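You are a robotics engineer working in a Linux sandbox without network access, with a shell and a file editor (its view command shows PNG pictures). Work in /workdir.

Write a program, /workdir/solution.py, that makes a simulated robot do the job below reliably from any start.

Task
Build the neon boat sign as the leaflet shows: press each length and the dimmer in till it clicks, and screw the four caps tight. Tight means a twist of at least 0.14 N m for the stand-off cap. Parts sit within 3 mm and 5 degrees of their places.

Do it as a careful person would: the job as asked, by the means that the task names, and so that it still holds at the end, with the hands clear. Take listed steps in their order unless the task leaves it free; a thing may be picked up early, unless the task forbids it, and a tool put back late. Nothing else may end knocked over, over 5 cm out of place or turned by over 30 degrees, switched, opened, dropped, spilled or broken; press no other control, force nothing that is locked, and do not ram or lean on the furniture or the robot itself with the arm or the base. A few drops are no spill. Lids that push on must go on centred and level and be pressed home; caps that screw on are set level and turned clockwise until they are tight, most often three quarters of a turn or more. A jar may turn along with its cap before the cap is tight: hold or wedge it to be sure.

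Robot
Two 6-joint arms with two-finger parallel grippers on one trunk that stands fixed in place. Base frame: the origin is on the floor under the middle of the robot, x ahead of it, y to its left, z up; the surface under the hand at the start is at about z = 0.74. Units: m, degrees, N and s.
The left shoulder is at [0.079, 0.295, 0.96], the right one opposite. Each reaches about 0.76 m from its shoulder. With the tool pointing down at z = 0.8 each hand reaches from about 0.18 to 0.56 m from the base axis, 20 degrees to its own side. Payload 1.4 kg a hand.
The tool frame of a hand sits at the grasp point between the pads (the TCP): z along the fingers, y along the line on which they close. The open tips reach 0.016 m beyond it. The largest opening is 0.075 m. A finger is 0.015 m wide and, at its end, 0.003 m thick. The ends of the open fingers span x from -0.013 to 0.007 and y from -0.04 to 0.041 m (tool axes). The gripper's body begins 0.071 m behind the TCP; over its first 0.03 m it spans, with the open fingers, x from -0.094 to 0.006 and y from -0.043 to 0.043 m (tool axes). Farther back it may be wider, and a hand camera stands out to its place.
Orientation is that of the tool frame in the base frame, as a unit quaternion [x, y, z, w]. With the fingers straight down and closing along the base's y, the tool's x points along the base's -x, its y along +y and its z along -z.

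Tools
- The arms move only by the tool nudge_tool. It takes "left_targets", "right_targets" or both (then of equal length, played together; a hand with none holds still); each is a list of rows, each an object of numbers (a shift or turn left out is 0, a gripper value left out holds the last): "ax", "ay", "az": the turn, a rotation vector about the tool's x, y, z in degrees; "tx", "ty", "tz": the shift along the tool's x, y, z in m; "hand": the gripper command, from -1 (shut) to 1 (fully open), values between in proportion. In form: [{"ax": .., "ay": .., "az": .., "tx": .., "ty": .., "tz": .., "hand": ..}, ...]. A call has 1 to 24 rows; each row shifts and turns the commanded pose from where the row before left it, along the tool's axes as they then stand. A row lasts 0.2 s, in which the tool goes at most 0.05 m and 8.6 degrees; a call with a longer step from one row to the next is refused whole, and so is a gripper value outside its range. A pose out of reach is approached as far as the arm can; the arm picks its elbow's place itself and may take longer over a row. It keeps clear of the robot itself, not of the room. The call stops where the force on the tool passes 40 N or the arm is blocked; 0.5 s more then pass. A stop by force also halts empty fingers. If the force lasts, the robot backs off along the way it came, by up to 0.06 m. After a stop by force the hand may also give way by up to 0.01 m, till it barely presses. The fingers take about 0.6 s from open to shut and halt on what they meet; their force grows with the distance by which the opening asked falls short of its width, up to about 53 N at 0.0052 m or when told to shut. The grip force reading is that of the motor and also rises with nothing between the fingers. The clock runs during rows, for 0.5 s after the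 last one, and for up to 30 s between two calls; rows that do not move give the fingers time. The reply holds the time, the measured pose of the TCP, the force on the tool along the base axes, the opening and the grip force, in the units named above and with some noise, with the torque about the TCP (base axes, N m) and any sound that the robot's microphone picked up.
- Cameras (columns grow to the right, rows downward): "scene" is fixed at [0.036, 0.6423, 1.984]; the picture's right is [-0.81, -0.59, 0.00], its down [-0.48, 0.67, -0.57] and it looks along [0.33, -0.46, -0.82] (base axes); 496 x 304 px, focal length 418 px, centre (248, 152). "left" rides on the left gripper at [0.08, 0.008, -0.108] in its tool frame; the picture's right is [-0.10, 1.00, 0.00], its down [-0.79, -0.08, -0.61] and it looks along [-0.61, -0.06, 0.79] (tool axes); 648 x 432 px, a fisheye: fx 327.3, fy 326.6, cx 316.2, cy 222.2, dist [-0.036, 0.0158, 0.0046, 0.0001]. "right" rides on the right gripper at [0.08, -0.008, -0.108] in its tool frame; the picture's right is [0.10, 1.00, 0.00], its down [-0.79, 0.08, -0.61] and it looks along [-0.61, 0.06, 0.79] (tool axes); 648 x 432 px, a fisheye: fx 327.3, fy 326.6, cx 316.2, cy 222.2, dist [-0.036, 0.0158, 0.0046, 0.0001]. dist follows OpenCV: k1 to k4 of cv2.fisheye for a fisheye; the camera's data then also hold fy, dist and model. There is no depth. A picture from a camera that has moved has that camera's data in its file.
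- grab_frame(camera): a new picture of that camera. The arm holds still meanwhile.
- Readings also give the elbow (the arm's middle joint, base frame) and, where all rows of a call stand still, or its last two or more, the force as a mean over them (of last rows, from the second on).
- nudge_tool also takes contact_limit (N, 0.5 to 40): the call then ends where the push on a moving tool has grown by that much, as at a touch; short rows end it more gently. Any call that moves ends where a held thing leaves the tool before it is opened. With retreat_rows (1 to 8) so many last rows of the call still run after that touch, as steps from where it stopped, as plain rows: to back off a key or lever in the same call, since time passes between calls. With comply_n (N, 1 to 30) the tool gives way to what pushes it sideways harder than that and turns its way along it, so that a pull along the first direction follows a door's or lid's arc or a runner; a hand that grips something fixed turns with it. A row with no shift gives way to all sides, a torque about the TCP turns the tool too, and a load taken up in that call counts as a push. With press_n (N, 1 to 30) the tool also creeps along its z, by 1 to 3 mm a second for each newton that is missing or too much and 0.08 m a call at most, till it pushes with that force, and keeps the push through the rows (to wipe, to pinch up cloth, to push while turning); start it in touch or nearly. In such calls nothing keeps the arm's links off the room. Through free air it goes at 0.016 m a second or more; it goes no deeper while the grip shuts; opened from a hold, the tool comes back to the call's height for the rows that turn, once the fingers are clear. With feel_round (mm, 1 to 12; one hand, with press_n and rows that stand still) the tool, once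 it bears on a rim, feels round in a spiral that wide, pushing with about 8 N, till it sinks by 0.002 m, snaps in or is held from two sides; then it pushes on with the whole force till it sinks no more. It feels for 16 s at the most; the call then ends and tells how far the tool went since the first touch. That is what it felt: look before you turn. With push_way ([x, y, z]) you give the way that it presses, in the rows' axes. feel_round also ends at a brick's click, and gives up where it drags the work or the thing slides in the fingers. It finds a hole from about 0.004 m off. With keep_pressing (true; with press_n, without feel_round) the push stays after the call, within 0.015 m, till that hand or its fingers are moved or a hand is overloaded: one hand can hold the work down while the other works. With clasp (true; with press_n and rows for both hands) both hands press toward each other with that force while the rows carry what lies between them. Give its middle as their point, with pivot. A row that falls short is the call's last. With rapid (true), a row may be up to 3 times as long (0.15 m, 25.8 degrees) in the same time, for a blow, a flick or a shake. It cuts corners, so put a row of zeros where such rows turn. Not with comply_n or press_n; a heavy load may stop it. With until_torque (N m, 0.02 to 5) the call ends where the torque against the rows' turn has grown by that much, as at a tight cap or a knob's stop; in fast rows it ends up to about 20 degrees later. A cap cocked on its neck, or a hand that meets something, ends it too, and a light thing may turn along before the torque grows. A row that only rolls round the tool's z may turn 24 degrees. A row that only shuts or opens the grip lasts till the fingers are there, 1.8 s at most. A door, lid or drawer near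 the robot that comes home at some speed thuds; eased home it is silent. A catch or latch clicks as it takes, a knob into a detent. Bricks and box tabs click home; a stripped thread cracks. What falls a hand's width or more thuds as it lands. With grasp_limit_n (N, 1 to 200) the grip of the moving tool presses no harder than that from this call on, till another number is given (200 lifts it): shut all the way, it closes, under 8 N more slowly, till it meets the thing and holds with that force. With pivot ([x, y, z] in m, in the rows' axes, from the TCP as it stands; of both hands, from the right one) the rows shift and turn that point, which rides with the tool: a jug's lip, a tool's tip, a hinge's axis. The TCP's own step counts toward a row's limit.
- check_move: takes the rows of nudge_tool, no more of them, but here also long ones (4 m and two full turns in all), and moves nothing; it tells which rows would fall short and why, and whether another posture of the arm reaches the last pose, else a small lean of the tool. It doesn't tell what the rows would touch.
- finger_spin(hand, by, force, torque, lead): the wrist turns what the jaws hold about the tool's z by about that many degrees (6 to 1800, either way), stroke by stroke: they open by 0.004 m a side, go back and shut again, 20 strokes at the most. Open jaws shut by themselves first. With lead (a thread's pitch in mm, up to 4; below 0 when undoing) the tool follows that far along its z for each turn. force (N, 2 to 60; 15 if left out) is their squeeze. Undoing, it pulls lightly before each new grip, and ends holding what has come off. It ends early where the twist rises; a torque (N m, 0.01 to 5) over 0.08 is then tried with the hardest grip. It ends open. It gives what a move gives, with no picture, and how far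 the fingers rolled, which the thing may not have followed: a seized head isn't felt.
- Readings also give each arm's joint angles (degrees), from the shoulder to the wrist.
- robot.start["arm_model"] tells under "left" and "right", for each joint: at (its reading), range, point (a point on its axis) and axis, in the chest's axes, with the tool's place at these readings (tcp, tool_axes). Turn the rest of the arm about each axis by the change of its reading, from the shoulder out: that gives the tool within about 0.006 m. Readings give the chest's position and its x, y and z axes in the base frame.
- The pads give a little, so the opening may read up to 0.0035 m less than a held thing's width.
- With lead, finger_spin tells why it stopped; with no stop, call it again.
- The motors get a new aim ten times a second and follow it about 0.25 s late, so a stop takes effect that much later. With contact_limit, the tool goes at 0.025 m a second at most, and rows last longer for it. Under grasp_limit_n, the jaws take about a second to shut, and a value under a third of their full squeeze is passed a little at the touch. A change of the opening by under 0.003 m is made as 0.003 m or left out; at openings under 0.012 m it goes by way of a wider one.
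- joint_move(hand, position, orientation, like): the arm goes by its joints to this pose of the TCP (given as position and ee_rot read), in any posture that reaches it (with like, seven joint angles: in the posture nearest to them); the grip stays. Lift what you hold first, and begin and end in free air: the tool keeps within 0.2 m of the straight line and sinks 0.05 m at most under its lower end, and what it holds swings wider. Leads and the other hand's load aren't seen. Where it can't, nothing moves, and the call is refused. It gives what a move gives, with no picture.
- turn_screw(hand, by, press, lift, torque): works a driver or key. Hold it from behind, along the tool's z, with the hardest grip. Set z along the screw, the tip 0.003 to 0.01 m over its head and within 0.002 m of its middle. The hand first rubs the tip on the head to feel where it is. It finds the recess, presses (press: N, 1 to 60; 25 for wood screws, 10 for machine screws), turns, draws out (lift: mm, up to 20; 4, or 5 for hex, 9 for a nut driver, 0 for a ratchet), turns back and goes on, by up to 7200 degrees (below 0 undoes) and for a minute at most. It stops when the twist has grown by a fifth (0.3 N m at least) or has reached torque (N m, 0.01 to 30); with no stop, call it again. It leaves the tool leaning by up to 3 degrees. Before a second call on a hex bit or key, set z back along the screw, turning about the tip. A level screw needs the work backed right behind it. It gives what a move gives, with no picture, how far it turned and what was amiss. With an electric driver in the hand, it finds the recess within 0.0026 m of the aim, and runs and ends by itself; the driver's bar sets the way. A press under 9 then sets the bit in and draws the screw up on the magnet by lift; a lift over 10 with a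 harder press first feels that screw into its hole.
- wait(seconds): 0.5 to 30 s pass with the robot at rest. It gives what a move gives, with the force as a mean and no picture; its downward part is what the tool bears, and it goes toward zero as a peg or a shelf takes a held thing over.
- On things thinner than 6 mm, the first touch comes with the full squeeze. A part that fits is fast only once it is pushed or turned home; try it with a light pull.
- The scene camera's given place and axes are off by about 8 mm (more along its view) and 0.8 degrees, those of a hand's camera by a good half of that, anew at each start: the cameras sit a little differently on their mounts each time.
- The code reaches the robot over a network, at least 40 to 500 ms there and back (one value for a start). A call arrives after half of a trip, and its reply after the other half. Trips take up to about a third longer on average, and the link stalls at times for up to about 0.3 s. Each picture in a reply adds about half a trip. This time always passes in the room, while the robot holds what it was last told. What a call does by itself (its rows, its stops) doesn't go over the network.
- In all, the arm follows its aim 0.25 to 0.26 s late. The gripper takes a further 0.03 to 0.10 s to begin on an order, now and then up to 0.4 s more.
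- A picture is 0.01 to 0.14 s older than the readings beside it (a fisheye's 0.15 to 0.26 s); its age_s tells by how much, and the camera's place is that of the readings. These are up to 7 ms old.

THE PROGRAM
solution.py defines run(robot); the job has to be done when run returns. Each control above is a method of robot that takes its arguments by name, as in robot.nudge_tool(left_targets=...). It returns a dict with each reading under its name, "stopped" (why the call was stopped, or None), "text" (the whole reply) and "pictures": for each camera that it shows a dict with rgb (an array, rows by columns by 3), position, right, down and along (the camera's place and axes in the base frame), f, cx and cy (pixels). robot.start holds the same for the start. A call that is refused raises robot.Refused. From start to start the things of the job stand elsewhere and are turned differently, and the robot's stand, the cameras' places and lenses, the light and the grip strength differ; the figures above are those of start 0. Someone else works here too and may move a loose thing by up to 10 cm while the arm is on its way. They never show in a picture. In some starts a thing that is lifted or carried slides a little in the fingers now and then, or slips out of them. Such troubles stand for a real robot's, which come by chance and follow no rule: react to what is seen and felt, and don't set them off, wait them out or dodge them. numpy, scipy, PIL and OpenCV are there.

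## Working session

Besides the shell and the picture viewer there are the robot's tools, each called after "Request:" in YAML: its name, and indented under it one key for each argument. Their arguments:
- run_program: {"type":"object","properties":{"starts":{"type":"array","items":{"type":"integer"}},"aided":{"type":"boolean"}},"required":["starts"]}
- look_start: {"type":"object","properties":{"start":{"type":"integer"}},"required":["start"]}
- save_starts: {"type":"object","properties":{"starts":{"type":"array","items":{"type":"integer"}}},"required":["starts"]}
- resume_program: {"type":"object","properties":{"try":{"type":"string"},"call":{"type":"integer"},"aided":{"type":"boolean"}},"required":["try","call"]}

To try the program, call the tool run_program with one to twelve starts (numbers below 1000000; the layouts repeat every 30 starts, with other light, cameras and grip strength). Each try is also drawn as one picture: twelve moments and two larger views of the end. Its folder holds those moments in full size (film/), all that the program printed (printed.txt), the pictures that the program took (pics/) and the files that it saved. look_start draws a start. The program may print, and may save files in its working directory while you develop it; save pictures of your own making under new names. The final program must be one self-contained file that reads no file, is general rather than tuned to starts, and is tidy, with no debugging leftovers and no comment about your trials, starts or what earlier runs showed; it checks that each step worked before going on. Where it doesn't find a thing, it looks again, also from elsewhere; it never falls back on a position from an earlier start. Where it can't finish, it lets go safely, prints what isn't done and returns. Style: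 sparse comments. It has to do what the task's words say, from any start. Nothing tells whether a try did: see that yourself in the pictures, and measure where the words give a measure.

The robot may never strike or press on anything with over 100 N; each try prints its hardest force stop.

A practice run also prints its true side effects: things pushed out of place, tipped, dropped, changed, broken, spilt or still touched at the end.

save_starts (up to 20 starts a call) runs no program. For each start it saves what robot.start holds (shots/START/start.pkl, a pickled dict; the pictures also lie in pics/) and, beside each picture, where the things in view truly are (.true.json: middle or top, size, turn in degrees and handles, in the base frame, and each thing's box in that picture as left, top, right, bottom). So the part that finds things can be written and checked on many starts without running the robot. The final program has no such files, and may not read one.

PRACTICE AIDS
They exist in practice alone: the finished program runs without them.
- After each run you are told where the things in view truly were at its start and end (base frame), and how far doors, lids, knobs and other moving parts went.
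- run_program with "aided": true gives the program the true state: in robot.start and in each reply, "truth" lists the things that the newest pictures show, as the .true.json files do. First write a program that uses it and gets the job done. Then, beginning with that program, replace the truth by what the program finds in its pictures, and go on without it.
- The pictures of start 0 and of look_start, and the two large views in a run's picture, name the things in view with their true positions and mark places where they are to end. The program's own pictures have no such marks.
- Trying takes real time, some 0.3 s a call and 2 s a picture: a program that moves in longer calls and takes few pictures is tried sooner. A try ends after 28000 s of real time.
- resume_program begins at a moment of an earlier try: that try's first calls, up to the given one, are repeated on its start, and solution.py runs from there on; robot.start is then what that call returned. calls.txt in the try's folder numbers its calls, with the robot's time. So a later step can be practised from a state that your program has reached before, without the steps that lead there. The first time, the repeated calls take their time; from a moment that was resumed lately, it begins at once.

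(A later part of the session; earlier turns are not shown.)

```bash
cd /workdir; cp solution.py tmp/solution_035.py; cp -r src tmp/src_035; ls runs/035_start101 runs/035_start101/film; ls runs/035_start101/pics | wc -l; head -20 runs/035_start101/printed.txt; head -5 runs/035_start101/calls.txt | cut -c1-400
```

```text
runs/035_start101:
calls.txt
film
film.png
pics
printed.txt
solution.py

runs/035_start101/film:
00_0s.png
01_79s.png
02_179s.png
03_353s.png
04_678s.png
05_925s.png
06_1278s.png
07_1753s.png
08_2389s.png
09_2795s.png
10_3275s.png
11_3685s.png
910
Setback: the deck line rests on another side than expected
Setback: the mainsail does not click
Setback: the mainsail does not click
Setback: the mainsail does not click
Setback: the mainsail does not click
Setback: the mainsail does not click
Setback: the mainsail does not lie in its place
Setback: the fingers have missed the mainsail
Setback: the fingers do not get round the mainsail
Setback: the fingers do not get round the mainsail
Setback: the horizon does not go into its place
Setback: the cap has moved
Setback: a pose is out of reach
Setback: the cap does not sit on its stud
Setback: the cap does not sit on its stud
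Setback: the cap does not sit on its stud
Setback: the cap does not sit on its stud
Setback: the cap does not sit on its stud
Setback: the cap does not sit on its stud
Setback: the cap does not sit on its stud
1 1.0 s joint_move
2 3.8 s nudge_tool
3 4.7 s joint_move
4 7.3 s nudge_tool
5 7.4 s grab_frame
```

View /workdir/runs/035_start101/film.png

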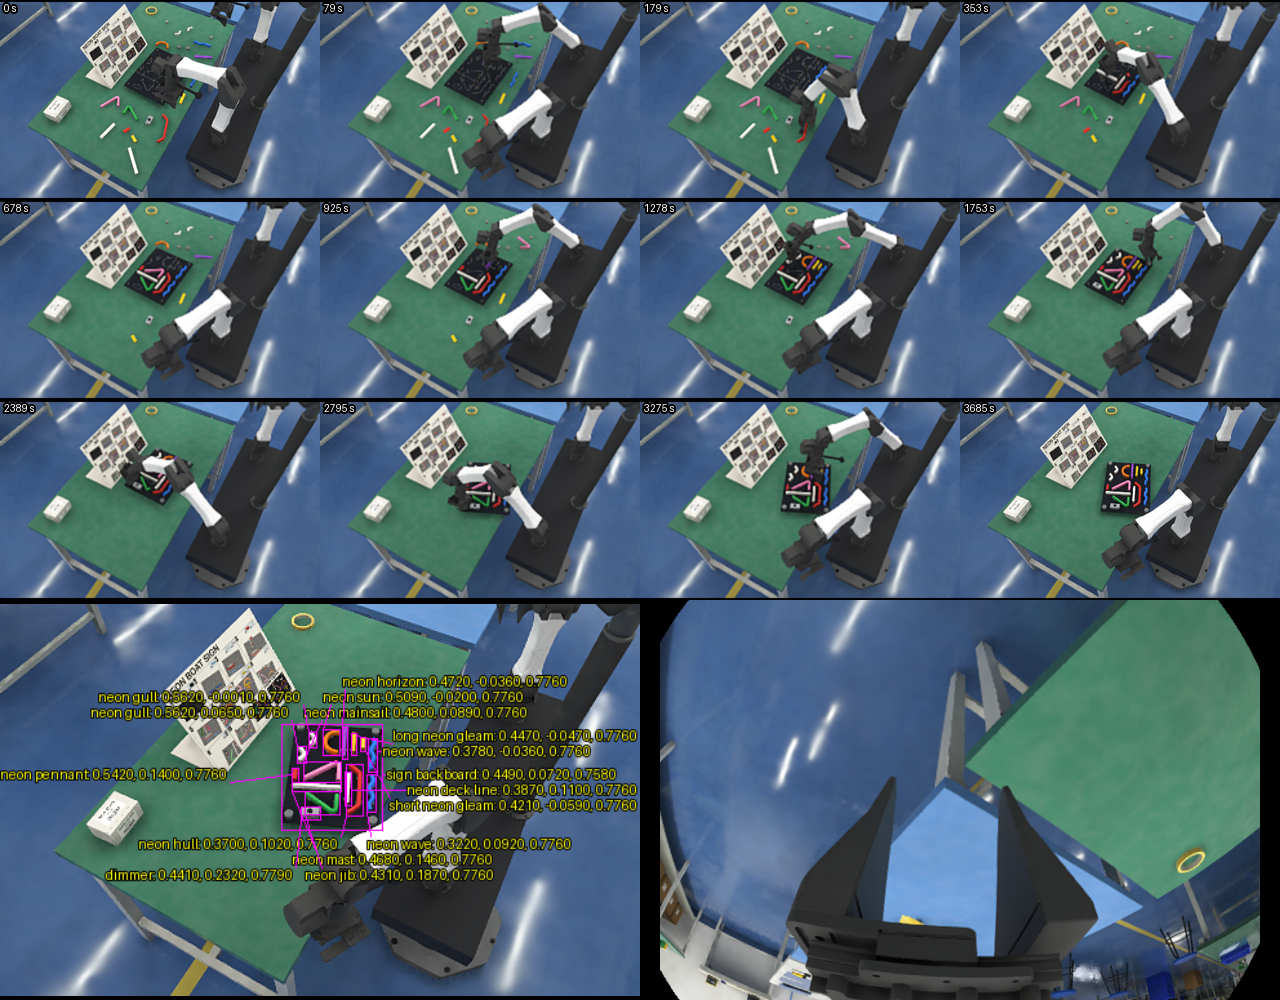

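```bash
cd /workdir; sed -n '/^class Job/,$p' src/90_job.py; cat src/85_caps.py
```

```text
class Job(CapFitter):
    def __init__(self, robot):
        super().__init__(robot)
        self.move, self.failed = None, []

    def choices(self, places):
        """Pairs of a loose part and a place for it: parts on the board first, then the most promising, then the closest."""
        def rank(pair):
            thing, place = pair
            misses = sum(norm(at - thing.pose[:3, 3]) < 0.02 for at in self.misses)
            beyond_reach = all(norm(homeward(arm, thing.pose)) > 0.75 for arm in self.arms.values())
            return (misses + 2 * beyond_reach - is_raised(thing.pose) * 1.6 + thing.misfits.count(place) - len(thing.misfits) / 2
                    + norm(thing.pose[:3, 3] - (self.bench.board @ place.seat)[:3, 3]) / 4)

        pairs = [(thing, place) for thing in self.bench.things for place in places if thing.shape.upright is place.shape]
        return [pair for pair in sorted(pairs, key=rank) if rank(pair) < 2.9]

    def plan(self, places):
        for thing, place in self.choices(places):
            self.last_seen = thing.pose[:3, 3]
            if thing.shape is place.shape.on_side and not thing.foot_known:
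                self.find_foot(thing, sum(move.kind == 'roll' for move in self.failed) == 5)
            move = plan_move(self.bench, list(self.arms.values()), thing, place, self.failed)
            if move:
                return move, place
        return None

    def search(self, places):
        """Looks for a part that can be taken: from all sides where one was lost or last seen, then all over the table."""
        shape = places[0].shape
        traces = [point[:2] for point in (self.dropped.get(shape), self.last_seen) if point is not None]
        spots = sorted(grid((0.28, 0.46, 0.64), np.arange(-0.63, 0.64, 0.18)), key=lambda spot: norm(spot - traces[0]))
        for spot, heading in [(spot, h) for spot in traces for h in (0, 60, -60)] + [(spot, h) for h in (0, 50) for spot in spots]:
            picture = self.view(self.nearest_arm(spot), (*spot, TABLE_Z + 0.01), 0.25, (heading, -10, 0))
            if picture:
                self.bench.note(picture, shape if shape in self.dropped else None)
                log('  search',picture.number,spot,[(t.shape.name,t.pose[:3,3]) for t in self.bench.things if t.shape.upright is places[0].shape],true_of(self.robot,places[0].shape.name)) #dbg
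                planned = self.plan(places)
                if planned or any(place.state == 'loose' for place in places):
                    return planned
        raise Lost('no %s can be found within reach' % shape.name)

    def fasten(self, place):
        place.tries += 1
        is_cap = place.shape.name == 'cap'
        if (not is_cap or place.tries > 1 and place.turned < CAUGHT_TURN) and not self.lies_in_place(place):
            raise Trouble('the %s does not lie in its place' % place.shape.name)
        if is_cap:
            return self.screw_tight(place)
        self.move = plan_press(self.bench, self.arms.values(), place, self.failed)
        if not self.move:
            raise Trouble('there is no room to press the %s' % place.shape.name)
        self.press_again(self.move, place)

    def advance(self, places):
        """One move toward filling one of these like places."""
        planned = all(place.state == 'empty' for place in places) and (self.plan(places) or self.search(places))
        for place in places:
            if place.state == 'loose':
                return self.fasten(place)
        move, place = planned
        self.move = move
        log('MOVE',move.thing.shape.name,move.arm.hand,'cost %.1f'%move.cost,move.kind,None if move.spot is None else move.spot[:2,3],'from',move.thing.pose[:3,3],'to',place.seat[:2,3],'hold',move.hold[:3,3]*1000,'tilt %.0f'%angle_between(move.hold[:3,2],-UP),'t',self.robot.time,'call',self.robot.count) #dbg
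        if move.kind == 'roll':
            return self.roll_over(move)
        if move.kind == 'rake':
            self.failed.append(move)  # if it takes another, that had better be a different one
            return self.rake_in(move)
        self.take(move)
        if move.kind == 'carry':
            move.thing.carries += 1
            self.put(move.arm, move.spot)
        elif move.kind == 'flip':
            self.turn_over(move.arm)
        elif place.shape.name == 'cap':
            self.set_on_stud(move.arm, place)
        else:
            self.seat(move.arm, [place] + [p for p in places if p is not place and p not in move.thing.misfits])

    def give_up_hold(self, arm):
        self.dropped[self.held.shape.upright], self.held = (arm.tool @ inv(self.grasp))[:3, 3], None

    def clear_hand(self, arm):
        if self.held and not fills_grip(arm, self.span):
            self.give_up_hold(arm)
        if Relief(self.bench).clearance(arm, arm.tool, arm.width) < 0.02:
            self.back_out(arm) if self.held else self.let_go(arm, arm.width + 0.008)
        if self.board_in_doubt:
            self.find_board_again(arm)
        if self.held:
            self.set_aside(arm)

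    def recover(self):
        """Gets the hand empty and clear after a setback."""
        for _ in range(3):
            with contextlib.suppress(*MISHAPS):
                return self.clear_hand(self.busy)
        if self.held:
            self.give_up_hold(self.busy)
        with contextlib.suppress(*MISHAPS):
            self.let_go(self.busy, self.busy.width + 0.012)

    def fill(self, places):
        """Works at a step of the leaflet till its places are filled, or it has failed too often."""
        self.failed, self.misses, setbacks = [], [], 0
        self.listen_anew()
        for place in places:
            place.tries = 0
        while setbacks < TRIES * len(places) and (unfilled := [p for p in places if p.state != 'seated' and p.tries < TRIES - 1]):
            if max(arm.reply['time_s'] for arm in self.arms.values()) > MOST_TIME:
                raise Trouble('the time is up')
            self.move = None
            try:
                self.advance(unfilled)
                setbacks += 0.25
            except Lost as lost:
                log('LOST',lost) #dbg
                return
            except MISHAPS as trouble:
                log('TROUBLE',trouble,'' if isinstance(trouble,Trouble) else traceback.format_exc()) #dbg
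                print('Setback:', trouble)
                setbacks += 1
                self.failed += [self.move] if self.move else []
                self.recover()

    def inspect(self):
        """Looks over the board; a place that is seen to be bare has to be filled again."""
        places, counts = self.bench.places, 0
        for arm, x in itertools.product(self.arms.values(), (-0.05, 0.05)):
            picture = self.view(arm, self.bench.board[:3, 3] + (x, 0.06 * SIDE[arm.hand], 0), 0.27)
            fit = picture and fit_board(picture, places, self.bench.board, (0.004,) * 3 + (1,) * 3, (8, 5, 3, 3))
            if fit and fit.share > 0.5:
                counts = counts + np.array([coverage(picture, p.shape, fit.pose @ p.seat) for p in places])
        log('INSPECT',np.transpose(counts)) #dbg
        for place, (shown, coloured) in zip(places, counts + np.zeros((len(places), 2))):
            if place.state != 'empty' and shown > 15 and coloured < 0.15 * shown:
                place.state, self.dropped[place.shape] = 'empty', (self.bench.board @ place.seat)[:3, 3]

    def build(self):
        self.survey()
        steps = [list(step) for _, step in itertools.groupby(self.bench.places, lambda place: place.shape)]
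        for step in steps[:-1] + steps:
            self.fill(step)
        self.inspect()
        for step in steps:
            self.fill(step)


def run(robot):
    job = Job(robot)
    try:
        job.build()
    except MISHAPS as trouble:
        print('Stopped:', trouble)
        job.recover()
    for arm in job.arms.values():
        with contextlib.suppress(*MISHAPS):
            job.park(arm)
    undone = [place.shape.name for place in job.bench.places if place.state != 'seated']
    print('Not done: ' + ', '.join(undone) if undone else 'The sign is built.')
# ---------------------------------------------------------------- screwing the caps tight

CAP_OPENING = 0.034
CAP_LIFT = 0.02  # takes the fingers over the cap and its neighbours
CAP_GRIP = 34  # so light that the fingers slip before a thread suffers
TIGHT = 0.17  # N m
STROKE_STEP = 7.5
CAUGHT_TURN, LEAST_TURN, USUAL_TURN, MOST_TURN = 400, 900, 1040, 1700  # degrees; the last three are what it takes to get a cap tight
CAP_NUDGES = np.array([(0, 4), (-0.5, 0), (-0.5, 0), (-1.7, 0), (0.7, 0), (-0.5, 1), (-0.5, -1), (-2.9, 0), (1.9, 0),
                       (-1.7, -1.2), (0.7, 1.2), (-1.7, 1.2), (0.7, -1.2)]) * MM  # along and across the line of sight
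ABOUT_CAP = np.diag(1 / np.r_[0.003, 0.003, 0.0025, np.radians([2, 2, 6])])
SWING = np.linspace(48, -38, 9)  # pitches through which the hand swings back around a cap
SWINGS = pose(turn(1, -SWING) @ DOWN, 0.012 * UP) @ pose(None, (-0.0005, 0, -0.008))


def heading_and_pitch(tool):
    return np.degrees(np.arctan2((-tool[0, 1], -tool[2, 0]), (tool[1, 1], -tool[2, 2])))


def longest_stroke(relief, arm, seat, hold):
    """A cap's poses along the longest clockwise turn that the hand can give it from this grip."""
    caps = seat @ pose(turn(2, -np.arange(0, 720, STROKE_STEP)))
    free = rate(relief, arm, caps @ hold, CAP_OPENING) < 3
    run = max(np.split(np.arange(len(free)), np.flatnonzero(~free)), key=len)[1:]
    return caps[run[max(len(run) - 20, 0) // 2:][:20]]


class CapFitter(Fitter):
    def room_to_swing(self, arm, cap):
        spots, crowded = self.bench.free_spots(cap)
        spots = (spots[:, None] @ pose(turn(2, np.arange(0, 360, 30)))).reshape(-1, 4, 4)
        tools, relief = spots[:, None] @ SWINGS[::2], Relief(self.bench)
        cost = strain(arm, tools).max(1) + np.repeat(crowded, 12) + 2 * norm(spots[:, :3, 3] - arm.tool[:3, 3])
        shadows = apply(tools[:, -1], BODY_POINTS) * (1, 1, 0) + TABLE_Z * UP  # leaning back, the hand all but lies on the table
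        cost += 10 * (relief.room_below(relief.coarse, shadows) < -0.005) + self.random.random(len(cost)) / 2
        best = np.argsort(cost)[:min(np.isfinite(cost).sum(), 1200)]
        best = best[relief.clearance(arm, shifted(tools[best], MM * UP), CAP_OPENING + 0.006).min(1) > 0]
        if not len(best):
            raise Trouble('there is no room to turn the cap over')
        log('  swing at',spots[best[0],:2,3],'%.0f'%yaw_of(spots[best[0]]),'cost %.1f'%cost[best[0]]) #dbg
        return spots[best[0]]

    def tip_down(self, arm, spot, pitch, resting):
        """Sets the held cap down with the hand at this pitch, and opens the fingers around it."""
        heading, held_at = heading_and_pitch(self.grasp)
        self.lower(arm, spot @ pose(turn(2, -heading)), pitch - held_at)
        middle = apply(arm.tool @ inv(self.grasp), self.held.shape.points).mean(0)
        self.note_set_down(resting, flat_pose(*middle, heading_and_pitch(arm.tool)[0]))
        arm.grip(CAP_OPENING)

    def turn_over(self, arm):
        """Lays the held cap on its other face, a quarter turn at a time; between them the open fingers keep it from rolling away."""
        thing, cap = self.held, self.held.shape.upright
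        spot, held_at = self.room_to_swing(arm, cap), heading_and_pitch(self.grasp)[1]
        steps = [(held_at, cap.upturned)] * int(held_at > SWING[-1] + 10) + [(SWING[0], cap.on_rim)]
        for pitch, resting in steps if thing.shape is cap.upturned else ():
            self.tip_down(arm, spot, pitch, resting)
            arm.glide(arm.joints(shifted(thing.pose @ SWINGS[SWING < pitch], 0.004 * UP)))
            arm.look() #dbg
            self.lift(arm, thing, SWINGS[-1] @ self.close_on(arm, resting, thing.pose, SWINGS[-1], 0.008))
        self.tip_down(arm, spot, SWING[0] if heading_and_pitch(self.grasp)[1] < SWING.mean() else SWING[-1], cap)
        self.back_out(arm)

    def set_on_stud(self, arm, place):
        """Feels for the stud's tip with the held cap, then lowers it at one spot after another till it drops over the stud."""
        board, seat, _ = self.bring(arm, place)
        for number, (along, across) in enumerate(CAP_NUDGES):
            ray = line_of_sight(arm, board)
            aimed = shifted(seat, along * ray * (1, 1, 0) + across * np.cross(UP, ray))
            board = self.line_up(arm, place, board, aimed)
            arm.sink_to(board @ seat @ self.grasp, 0.001)
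            board, (off, *_) = self.gauge(arm, place, board, seat)
            log('  along %.1f across %.1f z %.1f slope %.2f'%(off[:2]@ray[:2]*1000,off@np.cross(UP,ray)*1000,off[2]*1000,ray[2])) #dbg
            if number and off[2] < STUD.height - 0.0027 and norm(off[:2]) < 0.006:
                return self.leave(arm, place, board)
            farther = np.clip((STUD.height - off[2]) / ray[2], -0.006, 0.006)  # it rests on the stud's tip, which tells its distance
            self.grasp = self.first_grasp = inv(shifted(arm.tool @ inv(self.grasp), farther * board[:3, :3] @ ray)) @ arm.tool
            arm.sink_to(self.hover(arm, board @ aimed), 0)
        raise Trouble('the cap does not go onto its stud')

    def choose_stroke(self, place):
        """An arm, and its poses on the board for a long stroke; a different one at each try."""
        relief, board, options = Relief(self.bench), self.bench.board, []
        for arm, (pitch, hold) in itertools.product(self.arms.values(), zip(PITCHES, grasps_for(place.shape).tools[::2])):
            tools = longest_stroke(relief, arm, board @ place.seat, hold) @ hold
            if len(tools) > 3:
                options.append((40 / (len(tools) - 1) + (pitch / 45) ** 2 + strain(arm, tools).max() / 2, arm, inv(board) @ tools))
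        if not options:
            raise Trouble('a cap is out of reach')
        _, arm, tools = sorted(options, key=lambda option: option[0])[(place.tries - 1) % min(len(options), 3)]
        return arm, tools

    def sight_cap(self, arm, place, board):
        """Finds the board, and sees that the cap sits on its stud."""
        picture = arm.look()
        board = self.sight(arm, board, picture)
        seat = board @ place.seat
        fit = fit_shape([picture], place.shape, seat, (0.0002, 0.0002, 0.004, 1, 1, 1), (8, 5, 3, 3))
        perched = fit.pose[2, 3] - seat[2, 3] > 0.0035 and place.tries == 1
        if place.turned < CAUGHT_TURN and (fit.share < 0.3 or perched):
            raise Trouble('the cap does not sit on its stud')
        return board

    def grip_cap(self, arm, place, tool):
        """Comes down around a cap that sits on its stud, and grips it."""
        for _ in range(3):
            arm.settle(arm.near(tool, CAP_LIFT * UP), ABOUT_CAP, 0.7, 3)
            above=arm.miss(arm.near(tool, CAP_LIFT * UP)) #dbg
            arm.ease(tool)
            miss=arm.miss(tool) #dbg
            if arm.miss(tool)[2] > -0.008:
                arm.settle(tool, ABOUT_CAP, 1, 2)
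            log('  cap miss',above[:3]*1000,miss[:3]*1000,arm.miss(tool)[:3]*1000) #dbg
            if norm(arm.miss(tool)[:3]) < 0.007:
                break
        else:
            raise Trouble('the fingers do not get round the cap')
        arm.grip(0, grasp_limit_n=CAP_GRIP)
        if abs(arm.width - place.shape.width) > 0.003:
            raise Trouble('the fingers have missed the cap')

    def stroke(self, arm, axis, degrees):
        """Turns the gripped cap clockwise; gives how far it went, and whether the twist stopped it."""
        start, resisted = arm.tool, False
        spins = pose(turn(2, -np.arange(0, degrees + 1, STROKE_STEP)[1:]), -0.003 * UP)
        path = arm.joints(axis @ spins @ inv(axis) @ start)
        try:
            arm.glide(path[np.cumprod(~np.isnan(path[:, 0]), dtype=bool)], until_torque=TIGHT)
        except Trouble as stop:
            resisted = 'torque' in str(stop)
            if not resisted:
                raise
        return -yaw_of(arm.tool @ inv(start)), resisted

    def screw_tight(self, place):
        """Turns a cap stroke by stroke, till it resists the twist again and again."""
        arm, tools = self.choose_stroke(place)
        opening = min(self.widest_opening(arm, self.bench.board @ tool, CAP_OPENING) for tool in tools[::2])
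        log('CAP',arm.hand,place.seat[:2,3],'stroke',(len(tools)-1)*STROKE_STEP,'tilt %.0f'%angle_between(tools[0,:3,2],-UP),'open',opening,'t',self.robot.time,'call',self.robot.count) #dbg
        board, stops = self.come_over(arm, tools[0], arm.near(self.bench.board @ tools[0], CAP_LIFT * UP), opening), 0
        while True:
            board = self.sight_cap(arm, place, board)
            hh=cap_height(self,board,place) #dbg
            self.grip_cap(arm, place, board @ tools[0])
            turned, resisted = self.stroke(arm, board @ place.seat, (len(tools) - 1) * STROKE_STEP)
            log('  stroke',round(turned),resisted,'sum %.0f'%place.turned,hh,'w %.1f'%(arm.width*1000),'M',arm.reply[arm.hand+'_moment'],'board',board[:2,3]*1000,'%.1f'%yaw_of(board),'t',self.robot.time) #dbg
            place.turned += turned
            arm.grip(opening)
            stops = resisted * (1 + stops * (turned < 35))
            if stops >= (2 if place.turned > USUAL_TURN else 4) or place.turned > MOST_TURN:
                break
            done = tools[:max(round(turned / STROKE_STEP), 1)]
            back = np.r_[[shifted(arm.tool, CAP_LIFT * part * UP) for part in (0.5, 1)], shifted(board @ done[:0:-2], CAP_LIFT * UP)]
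            back = arm.joints(np.r_[back, [arm.near(board @ tools[0], CAP_LIFT * UP)]])
            arm.glide(back[~np.isnan(back[:, 0])])
        probe(self,arm,board,place,tools,opening) #dbg
        self.back_out(arm)
        self.calibration.move_board(board)
        if not resisted or place.turned < LEAST_TURN * (place.tries < 3):
            place.turned = min(place.turned, LEAST_TURN)
            raise Trouble('the cap does not screw tight')
        place.state = 'seated'
```

```bash
cd /workdir; for s in 100 102 103 104 105 106 107 108 109 110 111; do echo $s $(ls runs/035_start$s/pics/*.png | sort -V | tail -6 | xargs -n1 basename) $(ls runs/035_start$s/film | tail -1); done; python3 -c "
from PIL import Image
import glob
print(Image.open(sorted(glob.glob('/workdir/runs/035_start100/film/*'))[-1]).size)"; tail -12 runs/035_start100/calls.txt; grep -v "joint_move$\|nudge_tool$\|grab_frame$" runs/035_start100/calls.txt | head
```

```text
100 1195_left.png 1205_left.png 1214_left.png 1216_left.png 1219_right.png 1221_right.png 11_2010s.png
102 1228_left.png 1236_left.png 1246_left.png 1248_left.png 1252_right.png 1254_right.png 11_2318s.png
103 1174_left.png 1182_left.png 1195_left.png 1197_left.png 1200_right.png 1202_right.png 11_2156s.png
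104 1113_left.png 1122_left.png 1131_left.png 1133_left.png 1137_right.png 1140_right.png 11_1925s.png
105 1178_left.png 1186_left.png 1197_left.png 1199_left.png 1202_right.png 1204_right.png 11_2191s.png
106 1740_right.png 1749_right.png 1760_left.png 1763_left.png 1767_right.png 1769_right.png 11_2954s.png
107 1362_left.png 1369_left.png 1381_left.png 1383_left.png 1387_right.png 1390_right.png 11_2642s.png
108 1166_left.png 1173_left.png 1182_left.png 1185_left.png 1188_right.png 1190_right.png 11_1909s.png
109 1624_right.png 1633_right.png 1649_left.png 1651_left.png 1654_right.png 1656_right.png 11_2556s.png
110 1223_left.png 1231_left.png 1240_left.png 1242_left.png 1247_right.png 1249_right.png 11_2303s.png
111 1324_left.png 1333_left.png 1345_left.png 1347_left.png 1350_right.png 1353_right.png 11_2605s.png
(640, 400)
1143 1985.9 s nudge_tool
1144 1987.5 s nudge_tool
1145 1990.8 s nudge_tool
1146 1990.8 s grab_frame
1147 1993.5 s nudge_tool
1148 1993.5 s grab_frame
1149 1999.4 s nudge_tool
1150 2002.8 s nudge_tool
1151 2002.9 s grab_frame
1152 2005.5 s nudge_tool
1153 2005.6 s grab_frame
1154 2009.5 s nudge_tool
```

```bash
cd /workdir; cat > tmp/ends.py <<'EOF'
import glob,sys,re,cv2,numpy as np
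run=sys.argv[1];starts=sys.argv[3:];out=[]
for s in starts:
    fs=sorted(glob.glob(f'runs/{run}_start{s}/pics/*.png'),key=lambda f:int(re.findall(r'(\d+)_\w+\.png',f)[0]))
    row=[cv2.imread(f)[:330,60:590] for f in (fs[-4],fs[-3],fs[-1])]
    im=np.hstack(row);cv2.putText(im,s,(5,25),0,.9,(0,255,255),2);out.append(im)
cv2.imwrite(sys.argv[2],np.vstack(out))
EOF
python3 tmp/ends.py 035 tmp/ends_a.png 100 102 103 104; python3 tmp/ends.py 035 tmp/ends_b.png 105 106 107 108;python3 tmp/ends.py 035 tmp/ends_c.png 109 110 111 101
```

```text
(no output)
```

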